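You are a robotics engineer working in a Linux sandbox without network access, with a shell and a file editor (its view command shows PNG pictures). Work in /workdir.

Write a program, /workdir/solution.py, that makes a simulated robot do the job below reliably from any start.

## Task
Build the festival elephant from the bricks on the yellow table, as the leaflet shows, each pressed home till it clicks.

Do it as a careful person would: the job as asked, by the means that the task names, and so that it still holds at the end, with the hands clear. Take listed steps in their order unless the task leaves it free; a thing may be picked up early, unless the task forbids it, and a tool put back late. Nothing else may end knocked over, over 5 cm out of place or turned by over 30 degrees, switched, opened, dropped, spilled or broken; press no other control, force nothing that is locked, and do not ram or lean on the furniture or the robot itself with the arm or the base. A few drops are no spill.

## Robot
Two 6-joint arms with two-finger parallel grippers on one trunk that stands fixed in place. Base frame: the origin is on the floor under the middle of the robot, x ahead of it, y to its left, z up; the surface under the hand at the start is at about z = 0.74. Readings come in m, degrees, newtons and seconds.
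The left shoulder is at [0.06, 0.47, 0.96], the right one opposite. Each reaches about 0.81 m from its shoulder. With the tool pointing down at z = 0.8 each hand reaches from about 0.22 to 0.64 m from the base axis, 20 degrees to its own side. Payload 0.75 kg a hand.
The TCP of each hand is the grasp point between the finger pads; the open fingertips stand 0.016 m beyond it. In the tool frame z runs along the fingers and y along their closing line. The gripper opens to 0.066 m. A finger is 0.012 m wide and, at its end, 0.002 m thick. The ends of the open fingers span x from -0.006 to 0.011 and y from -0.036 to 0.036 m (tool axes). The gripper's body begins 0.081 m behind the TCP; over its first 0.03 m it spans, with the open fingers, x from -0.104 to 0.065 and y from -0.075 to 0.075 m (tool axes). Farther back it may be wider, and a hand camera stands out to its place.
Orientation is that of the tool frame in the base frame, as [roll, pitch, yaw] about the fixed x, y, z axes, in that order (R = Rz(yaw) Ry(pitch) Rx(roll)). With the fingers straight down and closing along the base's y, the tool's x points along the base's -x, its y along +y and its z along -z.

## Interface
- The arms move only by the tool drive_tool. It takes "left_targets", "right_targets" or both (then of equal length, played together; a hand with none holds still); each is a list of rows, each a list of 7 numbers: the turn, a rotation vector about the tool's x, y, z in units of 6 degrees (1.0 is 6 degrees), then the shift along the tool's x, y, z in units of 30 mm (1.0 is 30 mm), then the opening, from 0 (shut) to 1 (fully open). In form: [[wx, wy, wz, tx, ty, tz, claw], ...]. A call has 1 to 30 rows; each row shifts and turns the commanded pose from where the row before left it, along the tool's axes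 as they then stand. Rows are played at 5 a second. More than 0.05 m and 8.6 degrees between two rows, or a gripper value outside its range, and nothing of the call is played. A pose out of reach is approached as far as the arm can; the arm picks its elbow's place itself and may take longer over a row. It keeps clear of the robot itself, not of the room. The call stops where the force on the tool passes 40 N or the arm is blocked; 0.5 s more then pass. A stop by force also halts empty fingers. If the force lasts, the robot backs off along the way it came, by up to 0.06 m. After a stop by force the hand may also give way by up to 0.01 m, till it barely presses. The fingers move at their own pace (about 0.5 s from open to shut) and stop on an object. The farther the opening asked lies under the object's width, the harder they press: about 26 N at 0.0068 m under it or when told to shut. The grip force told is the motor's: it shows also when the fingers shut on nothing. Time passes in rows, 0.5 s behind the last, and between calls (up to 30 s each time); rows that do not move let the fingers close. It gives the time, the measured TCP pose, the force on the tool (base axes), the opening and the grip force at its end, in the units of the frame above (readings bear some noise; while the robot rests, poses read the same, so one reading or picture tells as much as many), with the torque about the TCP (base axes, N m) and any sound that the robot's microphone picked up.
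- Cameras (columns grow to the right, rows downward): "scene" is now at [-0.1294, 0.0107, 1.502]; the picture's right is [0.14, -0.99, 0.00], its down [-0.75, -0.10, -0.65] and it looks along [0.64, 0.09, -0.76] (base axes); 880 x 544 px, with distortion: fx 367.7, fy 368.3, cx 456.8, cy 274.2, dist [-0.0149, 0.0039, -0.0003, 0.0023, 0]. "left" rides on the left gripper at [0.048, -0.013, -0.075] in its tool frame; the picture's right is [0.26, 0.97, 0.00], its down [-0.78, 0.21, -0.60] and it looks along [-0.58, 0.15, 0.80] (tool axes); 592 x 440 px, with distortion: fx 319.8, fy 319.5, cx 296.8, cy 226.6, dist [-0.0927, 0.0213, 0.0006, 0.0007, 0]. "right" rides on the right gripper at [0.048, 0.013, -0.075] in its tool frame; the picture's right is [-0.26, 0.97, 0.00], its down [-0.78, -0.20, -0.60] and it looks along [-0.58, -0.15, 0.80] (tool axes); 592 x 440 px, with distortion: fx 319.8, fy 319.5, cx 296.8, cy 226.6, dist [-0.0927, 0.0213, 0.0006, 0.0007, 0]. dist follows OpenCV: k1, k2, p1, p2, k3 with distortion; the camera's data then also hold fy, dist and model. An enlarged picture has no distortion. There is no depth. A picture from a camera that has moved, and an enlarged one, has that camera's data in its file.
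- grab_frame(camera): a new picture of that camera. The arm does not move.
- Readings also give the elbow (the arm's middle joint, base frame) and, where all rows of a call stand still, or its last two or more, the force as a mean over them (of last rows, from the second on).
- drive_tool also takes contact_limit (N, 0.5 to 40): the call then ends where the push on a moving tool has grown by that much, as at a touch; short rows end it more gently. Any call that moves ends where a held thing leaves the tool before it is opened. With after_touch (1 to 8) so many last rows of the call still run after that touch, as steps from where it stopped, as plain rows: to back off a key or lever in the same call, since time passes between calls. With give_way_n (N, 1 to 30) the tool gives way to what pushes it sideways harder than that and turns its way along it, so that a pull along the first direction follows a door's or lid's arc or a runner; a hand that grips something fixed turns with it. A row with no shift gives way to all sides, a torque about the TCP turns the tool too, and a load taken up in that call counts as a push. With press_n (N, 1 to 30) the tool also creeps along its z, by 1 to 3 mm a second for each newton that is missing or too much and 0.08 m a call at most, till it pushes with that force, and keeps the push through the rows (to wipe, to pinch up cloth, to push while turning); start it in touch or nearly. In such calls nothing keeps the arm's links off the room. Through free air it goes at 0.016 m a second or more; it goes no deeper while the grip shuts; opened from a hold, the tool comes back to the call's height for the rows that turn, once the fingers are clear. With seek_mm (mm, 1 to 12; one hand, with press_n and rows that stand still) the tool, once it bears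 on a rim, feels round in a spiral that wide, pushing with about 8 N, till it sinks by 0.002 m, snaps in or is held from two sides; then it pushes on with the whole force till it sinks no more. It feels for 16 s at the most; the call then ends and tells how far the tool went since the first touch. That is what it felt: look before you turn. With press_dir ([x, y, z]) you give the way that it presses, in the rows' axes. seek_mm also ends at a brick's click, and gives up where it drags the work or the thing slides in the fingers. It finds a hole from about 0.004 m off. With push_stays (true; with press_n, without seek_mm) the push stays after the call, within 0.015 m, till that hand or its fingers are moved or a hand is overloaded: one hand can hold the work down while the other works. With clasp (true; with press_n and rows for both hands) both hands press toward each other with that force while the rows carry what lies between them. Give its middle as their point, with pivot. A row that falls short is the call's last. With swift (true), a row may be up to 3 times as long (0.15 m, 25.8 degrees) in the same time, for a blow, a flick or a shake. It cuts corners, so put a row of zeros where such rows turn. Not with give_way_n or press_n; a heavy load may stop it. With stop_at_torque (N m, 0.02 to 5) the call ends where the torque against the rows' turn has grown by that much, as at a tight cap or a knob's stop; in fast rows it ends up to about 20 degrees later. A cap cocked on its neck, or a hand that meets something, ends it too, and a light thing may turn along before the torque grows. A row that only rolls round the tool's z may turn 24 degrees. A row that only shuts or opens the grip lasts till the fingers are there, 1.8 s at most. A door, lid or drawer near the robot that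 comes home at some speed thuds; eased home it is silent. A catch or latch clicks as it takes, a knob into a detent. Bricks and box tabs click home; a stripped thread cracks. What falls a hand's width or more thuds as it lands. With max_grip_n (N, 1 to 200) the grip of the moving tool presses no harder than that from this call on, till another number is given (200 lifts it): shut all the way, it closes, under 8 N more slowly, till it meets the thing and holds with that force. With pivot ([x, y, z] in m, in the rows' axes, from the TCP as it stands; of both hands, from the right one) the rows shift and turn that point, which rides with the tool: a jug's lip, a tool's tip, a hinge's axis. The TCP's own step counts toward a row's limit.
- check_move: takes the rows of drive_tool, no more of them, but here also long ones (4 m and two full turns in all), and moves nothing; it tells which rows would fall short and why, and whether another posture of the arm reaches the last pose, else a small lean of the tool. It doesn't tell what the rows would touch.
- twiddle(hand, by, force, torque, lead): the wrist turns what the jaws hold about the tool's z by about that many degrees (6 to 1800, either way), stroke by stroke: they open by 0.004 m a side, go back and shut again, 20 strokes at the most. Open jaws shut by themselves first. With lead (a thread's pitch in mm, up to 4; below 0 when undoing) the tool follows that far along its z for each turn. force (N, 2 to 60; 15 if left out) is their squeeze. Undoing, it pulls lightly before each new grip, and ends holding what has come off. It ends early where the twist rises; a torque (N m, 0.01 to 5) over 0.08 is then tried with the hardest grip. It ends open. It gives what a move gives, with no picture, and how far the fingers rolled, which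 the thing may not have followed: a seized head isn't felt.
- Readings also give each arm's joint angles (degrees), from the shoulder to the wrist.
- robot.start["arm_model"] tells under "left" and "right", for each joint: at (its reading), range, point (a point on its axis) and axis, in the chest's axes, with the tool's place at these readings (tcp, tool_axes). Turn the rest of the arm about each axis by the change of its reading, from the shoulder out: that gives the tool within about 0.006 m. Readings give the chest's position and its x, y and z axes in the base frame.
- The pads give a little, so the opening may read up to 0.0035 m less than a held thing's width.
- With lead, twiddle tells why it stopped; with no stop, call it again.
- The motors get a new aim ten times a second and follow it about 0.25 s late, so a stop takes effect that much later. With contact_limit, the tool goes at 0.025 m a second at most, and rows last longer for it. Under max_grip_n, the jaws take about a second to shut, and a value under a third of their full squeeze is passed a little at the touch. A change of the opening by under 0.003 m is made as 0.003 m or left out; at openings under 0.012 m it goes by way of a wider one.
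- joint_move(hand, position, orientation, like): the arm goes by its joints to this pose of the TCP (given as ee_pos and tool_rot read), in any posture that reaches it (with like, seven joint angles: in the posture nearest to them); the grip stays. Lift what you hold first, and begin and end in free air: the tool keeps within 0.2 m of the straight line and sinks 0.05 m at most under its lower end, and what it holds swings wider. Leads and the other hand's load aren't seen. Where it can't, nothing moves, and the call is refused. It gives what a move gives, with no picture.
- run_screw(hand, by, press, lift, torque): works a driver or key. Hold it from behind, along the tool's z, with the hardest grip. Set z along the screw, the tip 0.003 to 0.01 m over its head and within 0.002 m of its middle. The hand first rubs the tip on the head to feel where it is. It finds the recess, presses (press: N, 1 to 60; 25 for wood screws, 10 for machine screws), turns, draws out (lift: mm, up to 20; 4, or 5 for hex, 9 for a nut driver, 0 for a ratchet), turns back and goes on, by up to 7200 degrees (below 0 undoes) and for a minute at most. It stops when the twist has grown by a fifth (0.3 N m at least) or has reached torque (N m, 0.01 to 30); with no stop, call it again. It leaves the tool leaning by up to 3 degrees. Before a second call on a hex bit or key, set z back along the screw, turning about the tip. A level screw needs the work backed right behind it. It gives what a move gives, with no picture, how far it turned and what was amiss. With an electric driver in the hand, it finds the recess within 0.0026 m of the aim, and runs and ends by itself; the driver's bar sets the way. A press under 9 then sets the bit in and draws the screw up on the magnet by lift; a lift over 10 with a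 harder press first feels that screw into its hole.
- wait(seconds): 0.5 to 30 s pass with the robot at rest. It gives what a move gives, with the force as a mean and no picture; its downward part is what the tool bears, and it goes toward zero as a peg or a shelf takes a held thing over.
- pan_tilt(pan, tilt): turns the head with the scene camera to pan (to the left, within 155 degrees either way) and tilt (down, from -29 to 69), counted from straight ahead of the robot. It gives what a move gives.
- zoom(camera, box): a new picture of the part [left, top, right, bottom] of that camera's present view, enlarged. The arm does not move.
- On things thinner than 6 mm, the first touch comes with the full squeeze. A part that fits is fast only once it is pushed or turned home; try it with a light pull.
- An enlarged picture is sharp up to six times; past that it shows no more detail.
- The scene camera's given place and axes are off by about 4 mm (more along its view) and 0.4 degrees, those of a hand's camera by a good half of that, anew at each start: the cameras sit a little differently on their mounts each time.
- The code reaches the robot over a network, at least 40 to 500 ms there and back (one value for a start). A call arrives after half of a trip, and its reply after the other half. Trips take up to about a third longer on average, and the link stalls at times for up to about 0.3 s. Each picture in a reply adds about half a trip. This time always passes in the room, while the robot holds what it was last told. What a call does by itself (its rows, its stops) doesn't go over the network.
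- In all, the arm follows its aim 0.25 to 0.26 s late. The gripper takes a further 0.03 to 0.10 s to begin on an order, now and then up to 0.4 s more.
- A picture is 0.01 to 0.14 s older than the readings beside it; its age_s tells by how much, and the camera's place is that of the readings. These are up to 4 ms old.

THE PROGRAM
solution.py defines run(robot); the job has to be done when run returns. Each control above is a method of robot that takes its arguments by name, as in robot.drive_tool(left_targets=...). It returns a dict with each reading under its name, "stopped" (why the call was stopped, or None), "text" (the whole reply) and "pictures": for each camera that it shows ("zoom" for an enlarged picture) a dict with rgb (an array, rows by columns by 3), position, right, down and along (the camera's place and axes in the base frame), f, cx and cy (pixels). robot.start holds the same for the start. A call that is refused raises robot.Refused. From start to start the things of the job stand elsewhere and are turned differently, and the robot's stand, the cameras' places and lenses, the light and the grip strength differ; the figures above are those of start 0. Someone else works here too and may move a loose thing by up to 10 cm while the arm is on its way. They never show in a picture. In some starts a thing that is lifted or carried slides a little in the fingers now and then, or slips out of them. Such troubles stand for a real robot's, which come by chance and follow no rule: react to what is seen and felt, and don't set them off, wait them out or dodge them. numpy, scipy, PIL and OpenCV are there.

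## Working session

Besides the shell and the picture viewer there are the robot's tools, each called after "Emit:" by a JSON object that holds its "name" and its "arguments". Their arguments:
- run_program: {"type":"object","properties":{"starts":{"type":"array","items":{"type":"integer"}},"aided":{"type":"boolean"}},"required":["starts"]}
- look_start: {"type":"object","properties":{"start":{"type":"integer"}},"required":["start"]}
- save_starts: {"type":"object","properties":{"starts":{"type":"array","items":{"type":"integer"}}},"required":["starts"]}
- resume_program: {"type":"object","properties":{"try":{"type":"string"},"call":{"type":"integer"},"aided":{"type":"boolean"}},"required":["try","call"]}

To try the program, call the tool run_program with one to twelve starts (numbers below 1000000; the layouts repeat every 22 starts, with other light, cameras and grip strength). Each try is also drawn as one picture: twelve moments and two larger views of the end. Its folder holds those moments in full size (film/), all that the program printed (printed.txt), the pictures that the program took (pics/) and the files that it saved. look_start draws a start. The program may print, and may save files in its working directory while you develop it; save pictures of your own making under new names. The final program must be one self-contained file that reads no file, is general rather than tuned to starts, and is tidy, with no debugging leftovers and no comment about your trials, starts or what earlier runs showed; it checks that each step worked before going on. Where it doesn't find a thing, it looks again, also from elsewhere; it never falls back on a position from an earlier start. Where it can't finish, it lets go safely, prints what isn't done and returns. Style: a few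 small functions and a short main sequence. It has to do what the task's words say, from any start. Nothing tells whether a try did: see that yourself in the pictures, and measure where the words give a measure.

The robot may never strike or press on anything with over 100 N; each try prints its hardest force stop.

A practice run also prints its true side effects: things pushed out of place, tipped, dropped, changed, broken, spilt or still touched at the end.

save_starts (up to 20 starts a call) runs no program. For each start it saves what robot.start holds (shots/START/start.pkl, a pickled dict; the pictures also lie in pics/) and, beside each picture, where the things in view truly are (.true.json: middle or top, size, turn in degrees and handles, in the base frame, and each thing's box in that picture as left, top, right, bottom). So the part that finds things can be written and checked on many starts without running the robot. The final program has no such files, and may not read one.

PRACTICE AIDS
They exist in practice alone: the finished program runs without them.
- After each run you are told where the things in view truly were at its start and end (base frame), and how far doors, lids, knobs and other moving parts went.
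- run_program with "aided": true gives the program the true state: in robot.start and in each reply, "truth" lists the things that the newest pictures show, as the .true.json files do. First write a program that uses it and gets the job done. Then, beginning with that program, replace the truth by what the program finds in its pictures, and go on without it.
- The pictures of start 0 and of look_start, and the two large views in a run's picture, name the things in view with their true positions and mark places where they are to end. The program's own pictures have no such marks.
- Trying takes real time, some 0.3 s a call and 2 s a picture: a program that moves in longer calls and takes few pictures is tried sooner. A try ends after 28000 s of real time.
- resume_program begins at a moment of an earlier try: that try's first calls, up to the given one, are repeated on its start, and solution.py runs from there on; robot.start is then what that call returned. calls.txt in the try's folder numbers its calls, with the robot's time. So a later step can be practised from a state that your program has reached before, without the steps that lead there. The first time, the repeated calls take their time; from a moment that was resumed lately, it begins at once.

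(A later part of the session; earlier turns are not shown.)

```bash
cd /workdir && cat dev/head.py dev/dbg2.py; cat res.py; cat summ.py; cat dev/ed.py; cat dev/r12.py
```

```text
"""Builds the festival elephant from the loose bricks on the table."""
from collections import Counter, namedtuple
from contextlib import suppress
from copy import copy
from itertools import product

import cv2
import numpy as np
from numpy.linalg import inv, norm
from scipy.spatial import ConvexHull
from scipy.spatial.transform import Rotation as Rot

TABLE = 0.74
PITCH, HIGH, PLATE_H, LIP, GAP = 0.016, 0.0192, 0.0064, 0.0068, 0.0002
STUD, R_OUT, R_IN, R_TUBE, WALL = 0.0043, 0.00465, 0.0029, 0.0066, 0.0031


class Setback(Exception):
    """A step has not worked; the table has to be looked over again."""


# ---------------------------------------------------------------- poses

def frame(p=(0, 0, 0), R=np.eye(3)):
    T = np.eye(4)
    T[:3, :3], T[:3, 3] = R, p
    return T


def turn(x, y, z):
    return frame(R=Rot.from_rotvec([x, y, z], degrees=True).as_matrix())


def flat(x, y, z, yaw=0.0):
    return frame((x, y, z)) @ turn(0, 0, yaw)


def raised(T, dz):
    return frame((0, 0, dz)) @ T


def carry(T, P):
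    return P @ T[:3, :3].T + T[:3, 3]


def twist(T):
    return np.r_[Rot.from_matrix(T[:3, :3]).as_rotvec(), T[:3, 3]]


def untwist(v):
    return frame(v[3:], Rot.from_rotvec(v[:3]).as_matrix())


def gap(A, B):
    """The turn and the shift from A to B, along the base's axes."""
    return np.r_[Rot.from_matrix(B[:3, :3] @ A[:3, :3].T).as_rotvec(), (B - A)[:3, 3]]


def apart(A, B):
    v = twist(inv(A) @ B)
    return norm(v[3:]), np.degrees(norm(v[:3]))


def bearing(v):
    return np.degrees(np.arctan2(v[1], v[0]))


def wrap(angle):
    return (angle + 180) % 360 - 180


def hull(points):
    return np.unique(ConvexHull(points).equations.round(6), axis=0)


def box(xs, ys, zs):
    return np.array([(x, y, z) for x in xs for y in ys for z in zs])


def hidden(eye, P, solids, margin=0.0):
    """Which of the points lie behind one of the convex solids."""
    out = np.zeros(P.shape[:-1], bool)
    for H in solids:
        start = H[:, :3] @ eye + H[:, 3] - margin
        rate = (P - eye) @ H[:, :3].T
        t = -start / np.where(abs(rate) < 1e-12, 1e-12, rate)
        out |= np.where(rate < 0, t, 0).max(-1) < np.minimum(np.where(rate >= 0, t, 1).min(-1), 1)
    return out


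# ---------------------------------------------------------------- bricks and leaflet

def circle(c, r, n):
    a = (np.arange(n) + 0.5) * 2 * np.pi / n
    d = np.c_[np.cos(a), np.sin(a), 0 * a]
    return np.c_[c + r * d, -d[:, 1], d[:, 0], 0 * a]


def segment(a, b):
    n = max(2, int(norm(b - a) / 0.0016))
    t = np.linspace(0, 1, n + 2)[1:-1, None]
    return np.c_[a + t * (b - a), np.tile((b - a) / norm(b - a), (n, 1))]


def polygon(P):
    return np.vstack(list(map(segment, P, np.roll(P, 1, 0))))


class Part:
    """A brick: its studs, its corners and points with tangents along its edges. The origin is under its middle."""

    def __init__(self, name, nx, ny, form='box', high=HIGH):
        self.name, self.colour, self.form, self.top = name, name.split()[0], form, high + STUD
        self.upright, self.rest = self, np.eye(4)
        a, b = self.half = np.array([nx, ny]) * PITCH / 2 - GAP
        self.period = 360 if form == 'slope' else 90 if nx == ny else 180
        self.studs = np.array([[(i - (nx - 1) / 2) * PITCH, (j - (ny - 1) / 2) * PITCH, high + STUD]
                               for i in range(1 if form == 'slope' else nx) for j in range(ny)])
        if form == 'round':
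            self.lines = np.vstack([circle((0, 0, z), a, 56) for z in (0, high)])
            self.corners, hollow = self.lines[::4, :3], [circle((0, 0, 0), a - 0.0023, 48)]
        else:
            side = [(-a, 0), (a, 0)] + ([(a, LIP), (0, high)] if form == 'slope' else [(a, high)]) + [(-a, high)]
            u, v = (np.array([[x, y, z] for x, z in side]) for y in (-b, b))
            self.lines, self.corners = np.vstack([polygon(u), polygon(v), *map(segment, u, v)]), np.vstack([u, v])
            hollow = [circle(((i - nx / 2) * PITCH, 0, 0), R_TUBE, 24) for i in range(1, nx)]
            hollow.append(polygon(box((WALL - a, a - WALL), (WALL - b, b - WALL), (0,))[[0, 1, 3, 2]]))
        self.rings = np.vstack([circle(s, r, 12) for s in self.studs for r in (R_IN, R_OUT)] + hollow * (high == HIGH))
        points = np.vstack([self.corners] + [s + box((-0.004, 0.004), (-0.004, 0.004), (0,)) for s in self.studs])
        self.envelope = points[ConvexHull(points).vertices]
        self.model = Model([(self, np.eye(4))])

    def tumbles(self):
        """The ways in which the brick may come to lie when it falls."""
        rests = [turn(0, -90, 0), turn(180, 0, 0)] + [turn(90, 0, 0)] * (self.period > 90)
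        if self.form == 'slope':
            rests[1] = turn(0, 0, 180) @ turn(0, 139, 0)
            rests.append(turn(-90, 0, 0))
        if self.form == 'round':
            rests += [rests[0] @ turn(0, 0, roll) for roll in range(10, 90, 10)]
        return [Tumbled(self, R) for R in rests]


class Tumbled:
    """A brick that lies on another face. The origin is again under its middle; rest is its own frame in that one."""

    def __init__(self, part, R):
        P = carry(R, part.model.points)
        self.upright, self.rest = part, frame((*-(P.min(0) + P.max(0))[:2] / 2, -P[:, 2].min())) @ R
        self.name, self.colour, self.form, self.period = 'tumbled ' + part.name, part.colour, 'tumbled', 360
        self.half, self.top = np.ptp(P, axis=0)[:2] / 2, np.ptp(P[:, 2])
        self.envelope, self.model = carry(self.rest, part.envelope), Model([(part, self.rest)])


class Model:
    """Parts that are joined, as the cameras see them."""

    def __init__(self, placed):
        self.placed, self.main = placed, placed[0][0]
        edges = [np.c_[carry(T, E[:, :3]), E[:, 3:] @ T[:3, :3].T] for p, T in placed for E in (p.lines, p.rings)]
        self.ring = np.concatenate([np.full(len(E), i % 2 == 1) for i, E in enumerate(edges)])
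        self.owner = np.concatenate([np.full(len(E), i // 2) for i, E in enumerate(edges)])
        self.points, self.tangents = np.hsplit(np.vstack(edges), 2)
        self.solids = [hull(carry(T, p.corners)) for p, T in placed]
        self.studs = np.vstack([carry(T, p.studs) for p, T in placed])
        self.upright = placed[0][1][2, 2] > 0.99

    def seen(self, eye):
        """Which points are hidden neither by a body nor by a stud."""
        ok = ~hidden(eye, self.points, self.solids, -0.0002)
        P, eye, studs = (carry(inv(self.placed[0][1]), X) for X in (self.points, eye, self.studs))
        for z in np.unique(studs[:, 2].round(5)):
            S = studs[abs(studs[:, 2] - z) < 1e-4, :2]
            for level in (z - 0.0003, z - STUD / 2):
                i = np.flatnonzero(ok & ((P[:, 2] < level) != (eye[2] < level)))
                Q = P[i, :2] + (eye - P[i])[:, :2] * ((level - P[i, 2]) / (eye[2] - P[i, 2]))[:, None]
                ok[i] = (((Q[:, None] - S) ** 2).sum(-1) > (R_OUT + 0.0003) ** 2).all(1)
        return ok

    def bulk(self, T):
        return [carry(T @ S, p.envelope) for p, S in self.placed]


def slot(column, level, yaw=0):
    return flat((column - 4.5) * PITCH, 0, PLATE_H + level * HIGH, yaw)


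PLATE = Part('green plate', 10, 6, high=PLATE_H)
LEG, SLOPE = Part('grey 2x2', 2, 2), Part('grey slope', 2, 2, 'slope')
Step = namedtuple('Step', 'part slot away')  # away: the free side along the plate, where a neighbour abuts
LEAFLET = [Step(LEG, slot(1.5, 0), 0),
           Step(LEG, slot(5.5, 0), 0),
           Step(Part('grey 2x6', 6, 2), slot(3.5, 1), 0),
           Step(SLOPE, slot(8.5, 0), 0),
           Step(Part('grey 1x2', 1, 2), slot(8, 1), 0),
           Step(Part('red 2x4', 4, 2), slot(2.5, 2), 0),
           Step(Part('grey 2x4', 4, 2), slot(6.5, 2), 1),
           Step(Part('pink 2x4', 4, 2), slot(5.5, 3, 90), 0),
           Step(SLOPE, slot(7.5, 3), 1),
           Step(Part('blue 2x2', 2, 2), slot(2.5, 3), 0),
           Step(Part('orange round', 2, 2, 'round'), slot(2.5, 4), 0)]
STAGES = [Model([(PLATE, np.eye(4))] + [s[:2] for s in LEAFLET[:n]]) for n in range(len(LEAFLET) + 1)]
import pickle, time
np.set_printoptions(precision=3, suppress=True, linewidth=200)
T0=time.time(); CALLS=[0]
EXTRA=False
def log(*a):
    with open('log.txt','a') as f: print('[%d %ds]'%(CALLS[0],time.time()-T0),*a,file=f)
def tw(T):
    v=twist(T); return '(%s | %s)'%(' '.join('%.1f'%x for x in v[3:]*1000),' '.join('%.1f'%x for x in np.degrees(v[:3])))
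class Spy:
    def __init__(self,r): self._r=r; self.start=r.start; self.Refused=r.Refused
    def __getattr__(self,n):
        f=getattr(self._r,n)
        def g(**k):
            CALLS[0]+=1; r=f(**k)
            if r.get('heard'): log('HEARD',r['heard'])
            return r
        return g
def gapT(A,B): return untwist(gap(A,B))
DUMPS=[0]
def dump(kind,view,guess,what):
    DUMPS[0]+=1
    if DUMPS[0]<12: pickle.dump((dict(view.__dict__),guess,what),open('dump_%d_%s.pkl'%(CALLS[0],kind),'wb'))
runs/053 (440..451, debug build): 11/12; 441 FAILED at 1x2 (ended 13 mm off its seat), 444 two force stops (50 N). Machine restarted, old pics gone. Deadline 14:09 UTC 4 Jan
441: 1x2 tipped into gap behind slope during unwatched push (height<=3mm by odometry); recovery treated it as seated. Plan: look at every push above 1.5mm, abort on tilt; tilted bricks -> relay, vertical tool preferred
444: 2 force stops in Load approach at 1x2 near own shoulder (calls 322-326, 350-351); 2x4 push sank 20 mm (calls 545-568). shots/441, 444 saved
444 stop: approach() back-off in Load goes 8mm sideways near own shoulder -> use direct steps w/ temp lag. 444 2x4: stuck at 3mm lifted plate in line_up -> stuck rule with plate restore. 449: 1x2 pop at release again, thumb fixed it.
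"""res.py START FILE : debug build + FILE, whose go(robot) runs with robot.start patched for a resume."""
import sys,pickle,subprocess,numpy as np
S=pickle.load(open(f'/workdir/shots/{int(sys.argv[1])}/start.pkl','rb'))
def plain(x):
    if isinstance(x,dict): return {k:plain(v) for k,v in x.items() if k not in('rgb','text','truth')}
    return np.asarray(x).tolist() if isinstance(x,(np.ndarray,list,tuple)) else x
extra='\nSTART0=%r\n'%plain(S)+open(sys.argv[2]).read()+'''
_run=run
def run(robot):
    robot=Spy(robot); robot.start=START0
    arms=[Arm(robot,h) for h in ('left','right')]
    r=robot.wait(seconds=0.5)
    for a in arms:
        a.read(r); a.aim=a.q; a.opening=OPEN if a.width>0.06 else 0 if r[a.hand+'_finger_force']>5 else a.width
    go(robot,arms)
'''
open('/workdir/dev/_extra.py','w').write(extra); subprocess.run(['/workdir/build.sh','_extra.py'])
import sys,re,glob
for f in [g for r in sys.argv[1:] for g in sorted(glob.glob(f'/workdir/runs/{r}*/log.txt'))]:
    print('==',f.split('/')[3]); out=[]
    for l in open(f):
        m=re.match(r'\[(\d+) (\d+)s\] (.*)',l.rstrip())
        if not m: continue
        t=m.group(3)
        if t.startswith('!!'): out.append('\n   '+m.group(1)+' '+t[:130])
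        elif t.startswith(('PUT','RELAY','PLATE','TUG','TIP','FALLEN','NUDGE','THUMB','STRAY','SWEEP','PULL')): out.append('\n'+m.group(1)+' '+re.sub(r'\s+',' ',t).replace('grey ','').replace('0.','.').replace('[ ','[')[:70]+':')
        elif t.startswith('SURVEY') and 'array' in t: out.append(' <unk'+re.sub(r'[^\d.,-]','',t.split('unknown')[1])+'>')
        elif t.startswith('sight'): out.append(' s'+t.split('(')[0].split()[-1][2:])
        elif t.startswith('  q '): out.append('.')
        elif t.startswith('lowered'): out.append('L')
        elif t.startswith('press'): out.append('p')
        elif t.startswith('JAM'): out.append('JAM')
        elif t.startswith('HEARD'): out.append('*' if 'click' in t else '<'+t+'>')
        elif t.startswith('gripped'): out.append(' G')
    print(''.join(out))
def sub(f,a,b):
    s=open(f).read(); assert s.count(a)==1,(f,a,s.count(a)); open(f,'w').write(s.replace(a,b))
def between(f,a,b,new):
    s=open(f).read(); assert s.count(a)==1,(f,a,s.count(a)); i=s.index(a); j=s.index(b,i+1) if b else len(s); open(f,'w').write(s[:i]+new+s[j:])
def go(robot, arms):
    arm = arms[1]
    view = arm.look(); part = LEAFLET[4].part
    held = inv(pinch(part, 0, 0, 0, 0))
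    best_ = None
    for yaw in (0, 180):
        P = arm.pose @ held @ turn(0, 0, yaw) @ flat(0, 0, -0.006) @ inv(LEAFLET[4].slot)
        f = locate(view, STAGES[4], P, 0.02)
        if best_ is None or f.quality > best_.quality: best_ = f
    plate = best_.pose
    def show(tag):
        nonlocal plate, held
        view = arm.look()
        tips = arm.pose @ flat(0, 0, 0.012)
        fit = best([track(view, part.model, tips @ turn(0, a, 0) @ inv(tips) @ arm.pose @ held, 0.005, 2 * NEAR) for a in (0, -8, 8, -16, 16)])
        held = inv(arm.pose) @ fit.pose
        f = track(view, STAGES[4], plate, 0.005, LOOSE); plate = f.pose
        T = inv(plate @ LEAFLET[4].slot) @ fit.pose
        if T[0, 0] < 0: T = T @ turn(0, 0, 180)
        print(tag, round(fit.quality, 2), round(f.quality, 2), tw(T), 'tool', (inv(plate @ LEAFLET[4].slot) @ arm.pose)[:3, 3].round(4) * 1000, arm.force)
    show('lowered')
    for force in arm.push(30):
        arm.listen(); show(force)
    show('end')
```

```bash
cd /workdir && cat dev/see.py dev/survey.py
```

```text
# ---------------------------------------------------------------- fitting models to pictures

TINTS = {'table': (0.08, -0.45), 'grey': (0.0, 0.0), 'pink': (0.45, 0.2), 'red': (1.15, -0.05),
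         'orange': (0.65, -0.9), 'blue': (-0.55, 0.6), 'green': (-0.8, -0.5)}
TINT = {name: i for i, name in enumerate(TINTS)}
# How far a fit may stray from its guess: three turns (radians) and three shifts (m).
ON_TABLE = np.array([0.01, 0.01, 1, 0.1, 0.1, 0.003])
LOOSE = np.array([0.07, 0.07, 1, 0.1, 0.1, 0.01])
ASLANT = np.array([0.3, 0.3, 1, 0.1, 0.1, 0.02])
NEAR = np.array([0.05, 0.05, 0.05, 0.004, 0.004, 0.004])
FIRM = np.array([0.002, 0.002, 1, 0.1, 0.1, 0.0005])  # a tumbled brick may show just one plain face
Fit = namedtuple('Fit', 'quality pose')


def best(fits):
    return max(fits, key=lambda fit: fit.quality)


def camera(pic):
    return frame(pic['position'], Rot.from_matrix(np.c_[pic['right'], pic['down'], pic['along']]).as_matrix())


def chroma(log):
    return log[..., [0, 2]] - log[..., 1:2]


def tints(log):
    return ((chroma(log)[..., None, :] - np.array(list(TINTS.values()), np.float32)) ** 2).sum(-1).argmin(-1)


class View:
    """A picture with its camera, white-balanced on the table. Blockers are solids that hide parts of it."""

    def __init__(self, pic, blockers=(), correction=np.eye(4)):
        self.rgb, self.blockers = pic['rgb'], list(blockers)
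        self.f, self.c = np.array([pic['f'], pic.get('fy', pic['f'])]), np.array([pic['cx'], pic['cy']])
        self.dist = np.array(pic.get('dist', np.zeros(5)), float)
        self.eye, self.inverse = (correction @ camera(pic))[:3, 3], inv(correction @ camera(pic))
        self.log = cv2.GaussianBlur(np.log(self.rgb.astype(np.float32) + 25), (0, 0), 0.8)
        few = self.log[::8, ::8]
        table = few[tints(few) == TINT['table']]
        if len(table) > 200:
            self.log[..., [0, 2]] -= np.median(chroma(table), 0) - TINTS['table']

    def project(self, P):
        Q = carry(self.inverse, P)
        z = np.maximum(Q[..., 2], 1e-3)
        x, y = np.clip(Q[..., 0] / z, -2, 2), np.clip(Q[..., 1] / z, -2, 2)
        k1, k2, p1, p2, _ = self.dist
        r = x * x + y * y
        k = 1 + k1 * r + k2 * r * r
        return np.stack([x * k + 2 * p1 * x * y + p2 * (r + 2 * x * x),
                         y * k + p1 * (r + 2 * y * y) + 2 * p2 * x * y], -1) * self.f + self.c

    def inside(self, uv, margin=3):
        return ((uv > margin) & (uv < np.array(self.rgb.shape[1::-1]) - 1 - margin)).all(-1)

    def shows(self, P, margin=3):
        return self.inside(self.project(P), margin) & ~hidden(self.eye, P, self.blockers)

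    def sample(self, uv):
        uv = uv.astype(np.float32)
        return cv2.remap(self.log, uv[..., 0], uv[..., 1], cv2.INTER_LINEAR, borderMode=cv2.BORDER_REPLICATE)


def visible(view, model, T):
    return np.flatnonzero(model.seen(carry(inv(T), view.eye)) & view.shows(carry(T, model.points)))


def outline(view, model, T, i):
    P = carry(T, model.points[i])
    uv = view.project(P)
    t = view.project(P + model.tangents[i] @ T[:3, :3].T * 1e-4) - uv
    t /= norm(t, axis=1, keepdims=True) + 1e-12
    return P, uv, t, np.c_[-t[:, 1], t[:, 0]]


def support(view, uv, t, n):
    """From -1 to 1: whether the picture has an edge along t at these points."""
    across, along = (((view.sample(uv + d) - view.sample(uv - d)) ** 2).sum(-1) for d in (n, t))
    return (across - along) / (across + along + 0.004)


def quality(view, model, T, only=None):
    """From 0 to 1: how well the picture bears out the visible edges and stud rims (of one part only, if given)."""
    i = visible(view, model, T)
    i = i if only is None else i[model.owner[i] == only]
    if len(i) < 12:
        return 0.0
    _, uv, t, n = outline(view, model, T, i)
    s = support(view, uv[None], t, n)[0]
    return np.mean([s[k].sum() / (k.sum() + 5) for k in (model.ring[i], ~model.ring[i])])


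def solve(view, T, P, n, off, weight, prior, sigma):
    """One robust Gauss-Newton step: the model's points P are to move by off pixels along n."""
    uv = view.project(carry(T, P))
    J = np.stack([((view.project(carry(T @ untwist(d), P)) - uv) * n).sum(1) / 1e-5 for d in np.eye(6) * 1e-5], 1)
    pull = -twist(inv(prior) @ T) / sigma ** 2
    w = weight
    for _ in range(4):
        step = np.linalg.solve(J.T * w @ J + np.diag(sigma ** -2.0), J.T * w @ off + pull)
        r = abs(off - J @ step)
        w = weight / (1 + (r / max(0.35, 1.5 * np.median(r))) ** 2) ** 2
    return T @ untwist(step)


def refine(view, model, T, prior, sigma, reaches=(0.002, 0.0015, 0.001, 0.0007, 0.0007)):
    """Pull the model's edges onto the picture's."""
    ticks = np.linspace(-1, 1, 17)
    for k, reach in enumerate(reaches):
        if k % 2 == 0:
            i = visible(view, model, T)
        if len(i) < 12:
            break
        P, uv, _, n = outline(view, model, T, i)
        span = np.maximum(np.where(model.ring[i], 0.0007, reach) * view.f[0] / norm(P - view.eye, axis=1), 1.2)
        at = uv[:, None] + (ticks * span[:, None])[..., None] * n[:, None]
        g = norm(view.sample(at + 0.7 * n[:, None]) - view.sample(at - 0.7 * n[:, None]), axis=-1)
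        peak = (g[:, 1:-1] >= g[:, :-2]) & (g[:, 1:-1] > g[:, 2:])
        j = (np.minimum(g[:, 1:-1], 0.3) * peak * (1 - 0.5 * ticks[1:-1] ** 2)).argmax(1) + 1
        r = np.arange(len(i))
        a, b, c = g[r, j - 1], g[r, j], g[r, j + 1]
        off = (ticks[j] + np.clip(0.5 * (a - c) / (a - 2 * b + c - 1e-9), -1, 1) / 8) * span
        T = solve(view, T, model.points[i], n, off, 0.5 * peak[r, j - 1] * b * b / (b * b + 0.06 ** 2), prior, sigma)
    return Fit(quality(view, model, T), T)


def plane_grid(half, res):
    ticks = np.arange(-round(half / res), round(half / res) + 1) * res
    return np.stack(np.meshgrid(ticks, ticks, [0.0]), -1)[:, :, 0]


def stud_map(view, G, colour, res):
    """How much each point of the grid G looks like the top of a stud of this colour; zero off the peaks."""
    uv = view.project(G)
    log = view.sample(uv)
    grey = cv2.GaussianBlur(log.mean(2), (0, 0), 0.6)
    gx, gy = cv2.Sobel(grey, cv2.CV_32F, 1, 0) / 8, cv2.Sobel(grey, cv2.CV_32F, 0, 1) / 8
    scale = (view.inside(uv) / (np.hypot(gx, gy) + 0.015)).astype(np.float32)
    K = plane_grid(0.006, res)
    r = norm(K, axis=-1) + 1e-9
    inner, outer = (np.exp(-((r - x) / 0.0005) ** 2) for x in (R_IN, R_OUT))
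    w = (0.65 * inner / inner.sum() - 0.35 * outer / outer.sum()) / r
    S = cv2.filter2D(gx * scale, -1, w * K[..., 0]) + cv2.filter2D(gy * scale, -1, w * K[..., 1])
    S = np.maximum(S, -0.7 * S)
    S *= (S == cv2.dilate(S, np.ones((15, 15)))) & (S > 0.42)
    allowed = [TINT[colour], TINT['grey']] + [TINT['table']] * (colour == 'grey')
    S[S > 0] *= np.isin(tints(cv2.blur(log, (15, 15))[S > 0]), allowed)
    return S


def stud_matches(S, shown, part, span, yaws, res):
    """Shifts and turns that lay the part's studs on peaks of S and none beside them, the best first."""
    wide = (0.0015 + 0.015 * norm(part.half)) / res
    D = cv2.GaussianBlur(S, (0, 0), wide)[::2, ::2] * 2 * np.pi * wide ** 2
    studs = part.studs[:, :2]
    beside = np.vstack([studs + d for d in PITCH * np.array([(1, 0), (-1, 0), (0, 1), (0, -1)])])
    beside = np.unique(beside[norm(beside[:, None] - studs, axis=2).min(1) > 0.001].round(4), axis=0)
    n, c, found = int(span / res / 2), len(D) // 2, []
    for yaw in yaws:
        total = 0
        for image, points in (((D - 0.15) * shown, studs), (-D, beside)):
            for dx, dy in np.rint(points @ turn(0, 0, yaw)[:2, :2].T / res / 2).astype(int):
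                total = total + image[c + dy - n:c + dy + n + 1, c + dx - n:c + dx + n + 1]
        peaks = (total == cv2.dilate(total, np.ones((9, 9)))) & (total > max(0.3, 0.6 * total.max()))
        found += [(total[a, b], (b - n) * 2 * res, (a - n) * 2 * res, yaw) for a, b in np.argwhere(peaks)]
    used = []
    for _, x, y, yaw in sorted(found, reverse=True):
        if not any(np.hypot(x - a, y - b) < 0.007 and abs(wrap(yaw - c)) < 30 for a, b, c in used):
            used.append((x, y, yaw))
            yield x, y, yaw


def search(view, model, guess, span, yaws, sigma, tries=4, res=0.0005):
    """The best fit near the guess: match the studs over shifts and turns, then refine on the edges."""
    if not model.upright:
        fits = [track(view, model, guess @ turn(0, 0, yaw), min(span, 0.02), sigma, 1, 0.001) for yaw in yaws[::2]]
        return max(fits, key=lambda fit: fit.quality - 0.02 * (apart(guess, fit.pose)[1] > 3))
    part = model.main
    G = carry(guess @ flat(0, 0, part.studs[0, 2]), plane_grid(span + norm(part.half) + PITCH, res))
    S = stud_map(view, G, part.colour, res)
    peaks, fits = view.project(G[S > 0]), [Fit(0.0, guess)]
    for _, (x, y, yaw) in zip(range(tries), stud_matches(S, view.shows(G[::2, ::2], 10), part, span, yaws, res)):
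        T, prior = guess @ flat(x, y, 0, yaw), guess @ turn(0, 0, yaw)
        for gate in (0.004, 0.003, 0.002):
            uv = view.project(carry(T, part.studs))
            d = norm(uv[:, None] - peaks, axis=2)
            k = np.flatnonzero(d.min(1) < gate * view.f[0] / norm(T[:3, 3] - view.eye))
            if len(k):
                T = solve(view, T, np.repeat(part.studs[k], 2, 0), np.tile(np.eye(2), (len(k), 1)),
                          (peaks[d.argmin(1)] - uv)[k].ravel(), np.ones(2 * len(k)), prior, sigma)
        fits.append(refine(view, model, T, prior, sigma))
    return best(fits)


def track(view, model, guess, reach, sigma, tries=2, res=0.0006):
    """The best fit near a close guess: shift all its visible edges over the picture, then refine."""
    i = visible(view, model, guess)
    fits = [Fit(quality(view, model, guess), guess), refine(view, model, guess, guess, sigma)]
    if len(i) > 12:
        P, _, t, n = outline(view, model, guess, i[::len(i) // 300 + 1])
        shifts = plane_grid(reach, res)
        score = support(view, view.project(P + shifts.reshape(-1, 1, 3) @ guess[:3, :3].T), t, n).mean(1)
        score = cv2.GaussianBlur(score.reshape(shifts.shape[:2]), (0, 0), 1)
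        peaks = score == cv2.dilate(score, np.ones((5, 5)))
        for shift in shifts[peaks][np.argsort(-score[peaks])][:tries]:
            fits.append(refine(view, model, guess @ frame(shift), guess, sigma))
    return best(fits)


def locate(view, model, guess, reach):
    """The best fit within reach of the guess, where a near one counts for more. While it is poor, slants are tried."""
    if not model.upright:
        return track(view, model, search(view, model, guess, reach, range(-12, 13, 2), FIRM).pose, 0.003, FIRM)
    fits = []
    for slant in ((0, 0), (1.5, 0), (-1.5, 0), (0, 1.5), (0, -1.5), (6, 0), (-6, 0), (0, 6), (0, -6)):
        fits.append(track(view, model, guess @ turn(*slant, 0), 0.008, LOOSE))
        if norm(slant) != 1.5:
            fits.append(search(view, model, guess @ turn(*slant, 0), reach, range(-12, 13, 2), LOOSE, 4))
        top = max(fits, key=lambda fit: fit.quality - 0.06 * (norm((fit.pose - guess)[:2, 3]) > 0.009))
        if top.quality > 0.74:
            break
    return track(view, model, top.pose, 0.003, LOOSE)


# ---------------------------------------------------------------- surveying the table

CELL, CORNER = 0.002, np.array([0.17, -0.70])
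GRID = np.stack(np.meshgrid(np.arange(0.17, 0.90, CELL), np.arange(-0.70, 0.70, CELL), [TABLE]), -1)[:, :, 0]
PLATFORM = hull(box((-0.3, 0.187), (-0.8, 0.8), (0.775, 0.832)))
SLANTS = [(0, 0)] + [(a * x, a * y) for a in (18, 40) for x, y in ((1, 0), (-1, 0), (0, 1), (0, -1))]
SURE = 0.55  # a fit of the plate has to be better than this
RANDOM = np.random.default_rng(0)
Brick = namedtuple('Brick', 'part pose')


def cell(P):
    """The rows and columns of the table's cells under these points."""
    return tuple(np.clip(np.rint((P[..., :2] - CORNER) / CELL).astype(int), 0, np.array(GRID.shape[1::-1]) - 1).T[::-1])


def disk(diameter):
    return cv2.getStructuringElement(cv2.MORPH_ELLIPSE, (int(diameter / CELL) | 1,) * 2)


def opened(mask, diameter):
    return cv2.morphologyEx(mask.astype(np.uint8), cv2.MORPH_OPEN, disk(diameter)) > 0


def grown(mask, by):
    return cv2.dilate(mask.astype(np.uint8), disk(2 * by)) > 0


def blobs(mask, least):
    """The mask's connected regions of at least this area, the largest first."""
    n, labels, stats, _ = cv2.connectedComponentsWithStats(mask.astype(np.uint8))
    area = stats[1:, 4] * CELL ** 2
    return [labels == i + 1 for i in np.argsort(-area) if area[i] >= least]


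def footprint(bodies, eye=None):
    """The cells of the table under these convex bodies, or behind them as seen from the eye."""
    mask = np.zeros(GRID.shape[:2], np.uint8)
    for P in bodies:
        if eye is not None:
            P = eye + (P - eye) * (eye[2] - TABLE) / np.maximum(eye[2] - P[:, 2:], 0.01)
        cv2.fillConvexPoly(mask, cv2.convexHull(np.rint((P[:, :2] - CORNER) / CELL).astype(np.int32)), 1)
    return mask > 0


def mosaic(tiles, res=0.0006):
    """Enlarged pictures from one place, joined to one picture that looks straight down."""
    eye = np.array(tiles[0]['position'])
    far, left = GRID[-1, -1, :2]
    pic = dict(position=eye, right=[0, -1, 0], down=[-1, 0, 0], along=[0, 0, -1], f=(eye[2] - TABLE) / res,
               cx=(left - eye[1]) / res, cy=(far - eye[0]) / res)
    size = int((left - CORNER[1]) / res), int((far - CORNER[0]) / res)

    def matrix(p):
        return np.array([[p['f'], 0, p['cx']], [0, p['f'], p['cy']], [0, 0, 1]]) @ [p['right'], p['down'], p['along']]

    rgb = np.zeros(size[::-1] + (3,), np.uint8)
    for tile in tiles:
        H = matrix(pic) @ inv(matrix(tile))
        core = np.pad(np.ones(np.array(tile['rgb'].shape[:2]) - 6, np.uint8), 3)
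        cv2.copyTo(cv2.warpPerspective(tile['rgb'], H, size, flags=cv2.INTER_CUBIC),
                   cv2.warpPerspective(core, H, size, flags=cv2.INTER_NEAREST), rgb)
    return View(dict(pic, rgb=rgb), [PLATFORM])


def overview(robot):
    whole = View(robot.grab_frame(camera='scene')['pictures']['scene'])
    size = np.array(whole.rgb.shape[1::-1])
    uv = whole.project(GRID[::len(GRID) - 1, ::GRID.shape[1] - 1].reshape(-1, 3))
    low, high = np.maximum(uv.min(0), 0), np.minimum(uv.max(0), size)
    count = np.array([4, 2])
    tile = size * min(1, ((high - low) / count / size).max() * 1.06)
    xs, ys = (np.linspace(low[i], high[i] - tile[i], count[i]) for i in (0, 1))
    return mosaic([robot.zoom(camera='scene', box=[int(v) for v in (x, y, x + tile[0], y + tile[1])])['pictures']['zoom']
                   for y in ys for x in xs])


def level(T):
    return flat(*T[:2, 3], TABLE, bearing(T[:, 0]))


def prism(cells, high, lean=0.0):
    P = cv2.convexHull(cells[:, :2].astype(np.float32))[:, 0]
    return hull(np.vstack([np.c_[P + (z * lean, 0), np.full(len(P), TABLE + z)] for z in (0, high)]))


def colours(view, shown):
    """The tint of each cell of the table, and whether it is bare. In the sun it pales, or is burnt out."""
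    uv = view.project(GRID).astype(np.float32)
    log = cv2.GaussianBlur(view.sample(uv), (3, 3), 0.6)
    r, g, b = cv2.split(cv2.blur(cv2.remap(view.rgb, uv, None, cv2.INTER_LINEAR).astype(np.float32), (3, 3)))
    burnt = (np.maximum(r, g) > 248) & (np.minimum(r, g) > 215) & (b < g - 5)
    tint, hue = tints(log), chroma(np.log(np.maximum(np.exp(log) - 23, 1)))
    yellow = tint == TINT['table']
    if (plain := shown & yellow & ~burnt).any():
        hue -= np.median(hue[plain], 0)
    tint[yellow] = TINT['grey']
    glare = np.maximum(g - 180, 0)[..., None] / 300
    return tint, opened(shown & (burnt | (abs(hue - (0, -0.1)) < glare + (0.15, 0.2)).all(-1)), 0.006)


class Survey:
    """What one view shows on the table: the plate with its bricks, the loose bricks and what else stands there.

    A hand's view is searched only for what the survey from the head has missed."""

    def __init__(self, view, built, doubt=0, head=None):
        self.view, self.built, self.stage, self.doubt, self.head = view, built, STAGES[built], doubt, head
        steep = norm(GRID - view.eye, axis=-1) < 2 * (view.eye[2] - TABLE)
        self.shown = view.shows(GRID) & (GRID[..., 0] < 0.86) & steep
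        self.tint, self.bare = colours(view, self.shown)
        self.fit = self.refit_plate() if head else self.find_plate()
        self.plate, work = level(self.fit.pose), self.stage.bulk(self.fit.pose)
        rest = ~self.bare & ~grown(footprint(work, view.eye), 0.003)
        self.large = rest & grown(opened(rest | (GRID[..., 0] > 0.86), 0.08), 0.014)
        things = self.shown & ~self.bare & ~self.large & (self.tint != TINT['green'])
        self.bricks, self.unknown = [], []
        if head and self.fit.quality > SURE:
            self.bricks += self.find_stray()
        known = work[1:] + open_studs(view, self.stage, self.fit.pose)
        known += [P for b in (head.bricks if head else ()) for P in b.part.model.bulk(b.pose)]
        if not self.bricks:
            self.find_bricks(things & ~grown(footprint(known, view.eye), 0.003), fallen=False)
        if self.unknown and self.missing():
            self.find_bricks(np.any(self.unknown, 0), fallen=True)

    def find_plate(self):
        fits = [Fit(0.45, None)]
        for blob in blobs(grown(opened(self.tint == TINT['green'], 0.006), 0.02), 0.006)[:3]:
            (x, y), _, angle = cv2.minAreaRect(GRID[blob][:, :2].astype(np.float32))
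            yaws = [a + b for a in range(-16, 17, 2) for b in range(0, 360 if self.built else 180, 90)]
            fits.append(search(self.view, self.stage, flat(x, y, TABLE, angle), 0.035, yaws, ON_TABLE, 6))
            if fits[-1].quality > 0.7:
                break
        if best(fits).pose is None:
            raise Setback('the plate is not to be seen')
        return best(fits)

    def refit_plate(self):
        """The plate as a hand's camera shows it, perhaps with the next brick resting on its seat."""
        fits = [Fit(SURE, self.head.plate)]
        if self.view.shows(carry(self.head.plate, PLATE.studs)).mean() > 0.5:
            fits += [locate(self.view, stage, self.head.plate, 0.025) for stage in STAGES[self.built:][:2]]
        return best(fits)

    def guesses(self, blob, fallen):
        """Rounds of parts, each with a pose behind the blob. A brick that has fallen by the plate may lean on it."""
        P = (GRID[blob].min(0) + GRID[blob].max(0)) / 2
        ray, floor = (self.view.eye - P) / (self.view.eye[2] - TABLE), (PLATE_H + STUD) * self.over_plate(P)
        share = np.bincount(self.tint[blob], minlength=len(TINTS)) / blob.sum()
        parts = [form for part in self.missing() for form in [part] + part.tumbles()] if fallen else self.needed()
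        parts = [p for p in parts if share[TINT[p.colour]] > 0.15 and 0.3 * 4 * p.half.prod() < blob.sum() * CELL ** 2]
        for slant in SLANTS if fallen and self.over_plate(P, 0.04) and self.fit.quality > SURE else SLANTS[:1]:
            yield [(p, frame(P + ray * (floor + p.top / 2)) @ turn(*slant, 0) @ flat(0, 0, -p.top / 2)) for p in parts]

    def explain(self, blob, fallen):
        """The brick that accounts best for the blob, with the cells that it covers. After setbacks it has to fit better."""
        span, options = np.clip(np.ptp(GRID[blob], axis=0).max() / 2 - 0.005, 0.02, 0.1), []
        for guesses in self.guesses(blob, fallen):
            for part, guess in guesses:
                raised_up = self.over_plate(guess[:3, 3], 0.025 * fallen)
                sigma = LOOSE if raised_up or self.head else ON_TABLE
                fit = search(self.view, part.model, guess, span, range(0, part.period, 5), sigma, 2)
                cover = footprint(part.model.bulk(fit.pose), self.view.eye) & self.shown
                filled, shared = (cover & ~self.bare).sum() / (cover.sum() + 1), (cover & blob).sum()
                least = 0.62 if fallen or raised_up else min(0.45 + 0.04 * self.doubt, 0.62)
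                if fit.quality > least and shared > 0.35 * cover.sum() and self.loose(part, fit.pose):
                    brick = Brick(part, fit.pose if raised_up else level(fit.pose))
                    options.append((fit.quality + filled + shared / blob.sum(), brick, cover))
                    DEBUG.append((part.name, part.rest[:3, 2].round().astype(int).tolist(), round(fit.quality, 2), round(filled, 2), round(options[-1][0], 2), fit.pose[:3, 3].round(3)))  #DBG
            if any(option[0] > 2.65 for option in options):
                break
        return max(options, key=lambda option: option[0])[1:] if options else (None, blob)

    def find_bricks(self, things, fallen):
        self.unknown = []
        while found := blobs(things := opened(things, 0.01), 0.0003):
            brick, cover = self.explain(found[0], fallen)
            self.bricks += [brick] if brick else []
            self.unknown += [] if brick else [cover]
            things &= ~grown(cover, 0.002)

    def find_stray(self):
        """A brick that has fallen on the work, as a list of one or none. It is placed by the plate as the head saw it."""
        view, plate, found = copy(self.view), self.fit.pose, [(0.6, [])]
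        view.blockers = view.blockers + self.walls(plate)
        for part, (top, span) in product(self.missing(), perches(self.stage)):
            fit = search(view, part.model, plate @ top @ flat(0, 0, -part.top), span, range(0, part.period, 5), ASLANT, 3)
            if fit.quality > 0.45:
                fit = track(view, part.model, fit.pose, 0.003, ASLANT)
                T = inv(plate) @ fit.pose
                if self.loose(part, fit.pose) and Solids(self.stage.solids).distance(carry(T, part.model.points)).min() < 0.009:
                    log('   stray', part.name, round(fit.quality, 2), tw(T)) if fit.quality > 0.52 else 0  #DBG
                    found.append((fit.quality, [Brick(part, self.head.plate @ T)]))
        return max(found, key=lambda f: f[0])[1]

    def add(self, bricks):
        """Take in the bricks that a hand has seen."""
        for brick in bricks:
            cells = footprint(brick.part.model.bulk(brick.pose))
            if not self.bricks_on(cells):
                self.bricks.append(brick)
                self.unknown = [u for u in self.unknown if not (u & grown(cells, 0.01)).any()]

    def bricks_on(self, cells, but=None):
        return [b for b in self.bricks if b is not but and (footprint(b.part.model.bulk(b.pose)) & cells).any()]

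    def loose(self, part, T):
        """Whether a brick at this pose is surely none of those that are built in."""
        core = carry(inv(self.fit.pose) @ T, (part.envelope + (0, 0, part.top / 2)) / 2)
        return Solids(self.stage.solids).distance(core).min() > (0.002 if self.fit.quality > SURE else 0.025)

    def walls(self, plate):
        return [hull(carry(plate @ T, part.corners)) for part, T in self.stage.placed[1:]]

    def over_plate(self, P, margin=0.0):
        return (abs(carry(inv(self.plate), P)[:2]) < PLATE.half + margin).all()

    def needed(self):
        return self.head.missing() if self.head else Counter(step.part for step in LEAFLET[self.built:])

    def missing(self):
        """The parts still to be built in that are not seen on the table."""
        return self.needed() - Counter(b.part.upright for b in self.bricks)

    def whim(self):
        """A random cost, so that after setbacks other ways are tried."""
        return RANDOM.uniform(0, 0.4 * self.doubt)

    def summit(self, margin):
        return max(P[:, 2].max() for P in self.stage.bulk(self.plate) + [np.array([[0, 0, TABLE + HIGH + STUD]])]) + margin

    def obstacles(self, *but):
        """Convex solids for all that a hand has to keep clear of, but these bricks or the plate. The leaflet leans back."""
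        bodies = [P for b in self.bricks if not any(b is x for x in but) for P in b.part.model.bulk(b.pose)]
        bodies += self.stage.bulk(self.plate)[any(x is self.plate for x in but):]
        standing = blobs(self.large & self.shown & (GRID[..., 0] > 0.5), 0.001)
        return Solids([PLATFORM] + [hull(P) for P in bodies] + [prism(GRID[b], 0.035) for b in self.unknown]
                      + [prism(GRID[b], 0.3, 0.18) for b in standing])

    def spacing(self, but=None, avoid=False):
        """For each cell, how far it is from anything but bare table."""
        free = self.bare.copy()
        if but is not None:
            free |= grown(footprint(but.part.model.bulk(but.pose), self.view.eye), 0.004) & self.shown
        free &= ~footprint([P for b in self.bricks if b is not but for P in b.part.model.bulk(b.pose)]) & ~np.array(avoid)
        return cv2.distanceTransform(np.pad(free, 1).astype(np.uint8), cv2.DIST_L2, 5)[1:-1, 1:-1] * CELL


def open_studs(view, stage, plate):
    """The squares round those studs of the plate that show plainly, so that nothing lies on them."""
    i = visible(view, stage, plate)
    i = i[stage.ring[i] & (stage.owner[i] == 0)]
    if not len(i):
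        return []
    _, uv, t, n = outline(view, stage, plate, i)
    stud = norm(stage.points[i, None] - PLATE.studs, axis=2).argmin(1)
    plain = np.bincount(stud, support(view, uv[None], t, n)[0]) > 0.35 * (np.bincount(stud) + 3)
    return [carry(plate, P + box((-0.008, 0.008), (-0.008, 0.008), (0,))) for P in PLATE.studs[np.flatnonzero(plain)]]


def perches(stage):
    """Where the top of a brick may be that has fallen on the work, level or aslant, and how far from there."""
    for z in np.unique(stage.studs[:, 2].round(4)):
        yield flat(0, 0, z + HIGH), 0.085
    for x, slant in product(np.arange(-2, 3) * 0.03, SLANTS[1:]):
        yield flat(x, 0, stage.studs[abs(stage.studs[:, 0] - x) < PITCH, 2].max() + HIGH) @ turn(*slant, 0), 0.028


class Solids:
    def __init__(self, hulls):
        self.planes, self.first = np.vstack(hulls), np.cumsum([0] + [len(H) for H in hulls[:-1]])

    def distance(self, P):
        return np.maximum.reduceat(P @ self.planes[:, :3].T + self.planes[:, 3], self.first, axis=1).min(1)
DEBUG=[]  #DBG
```

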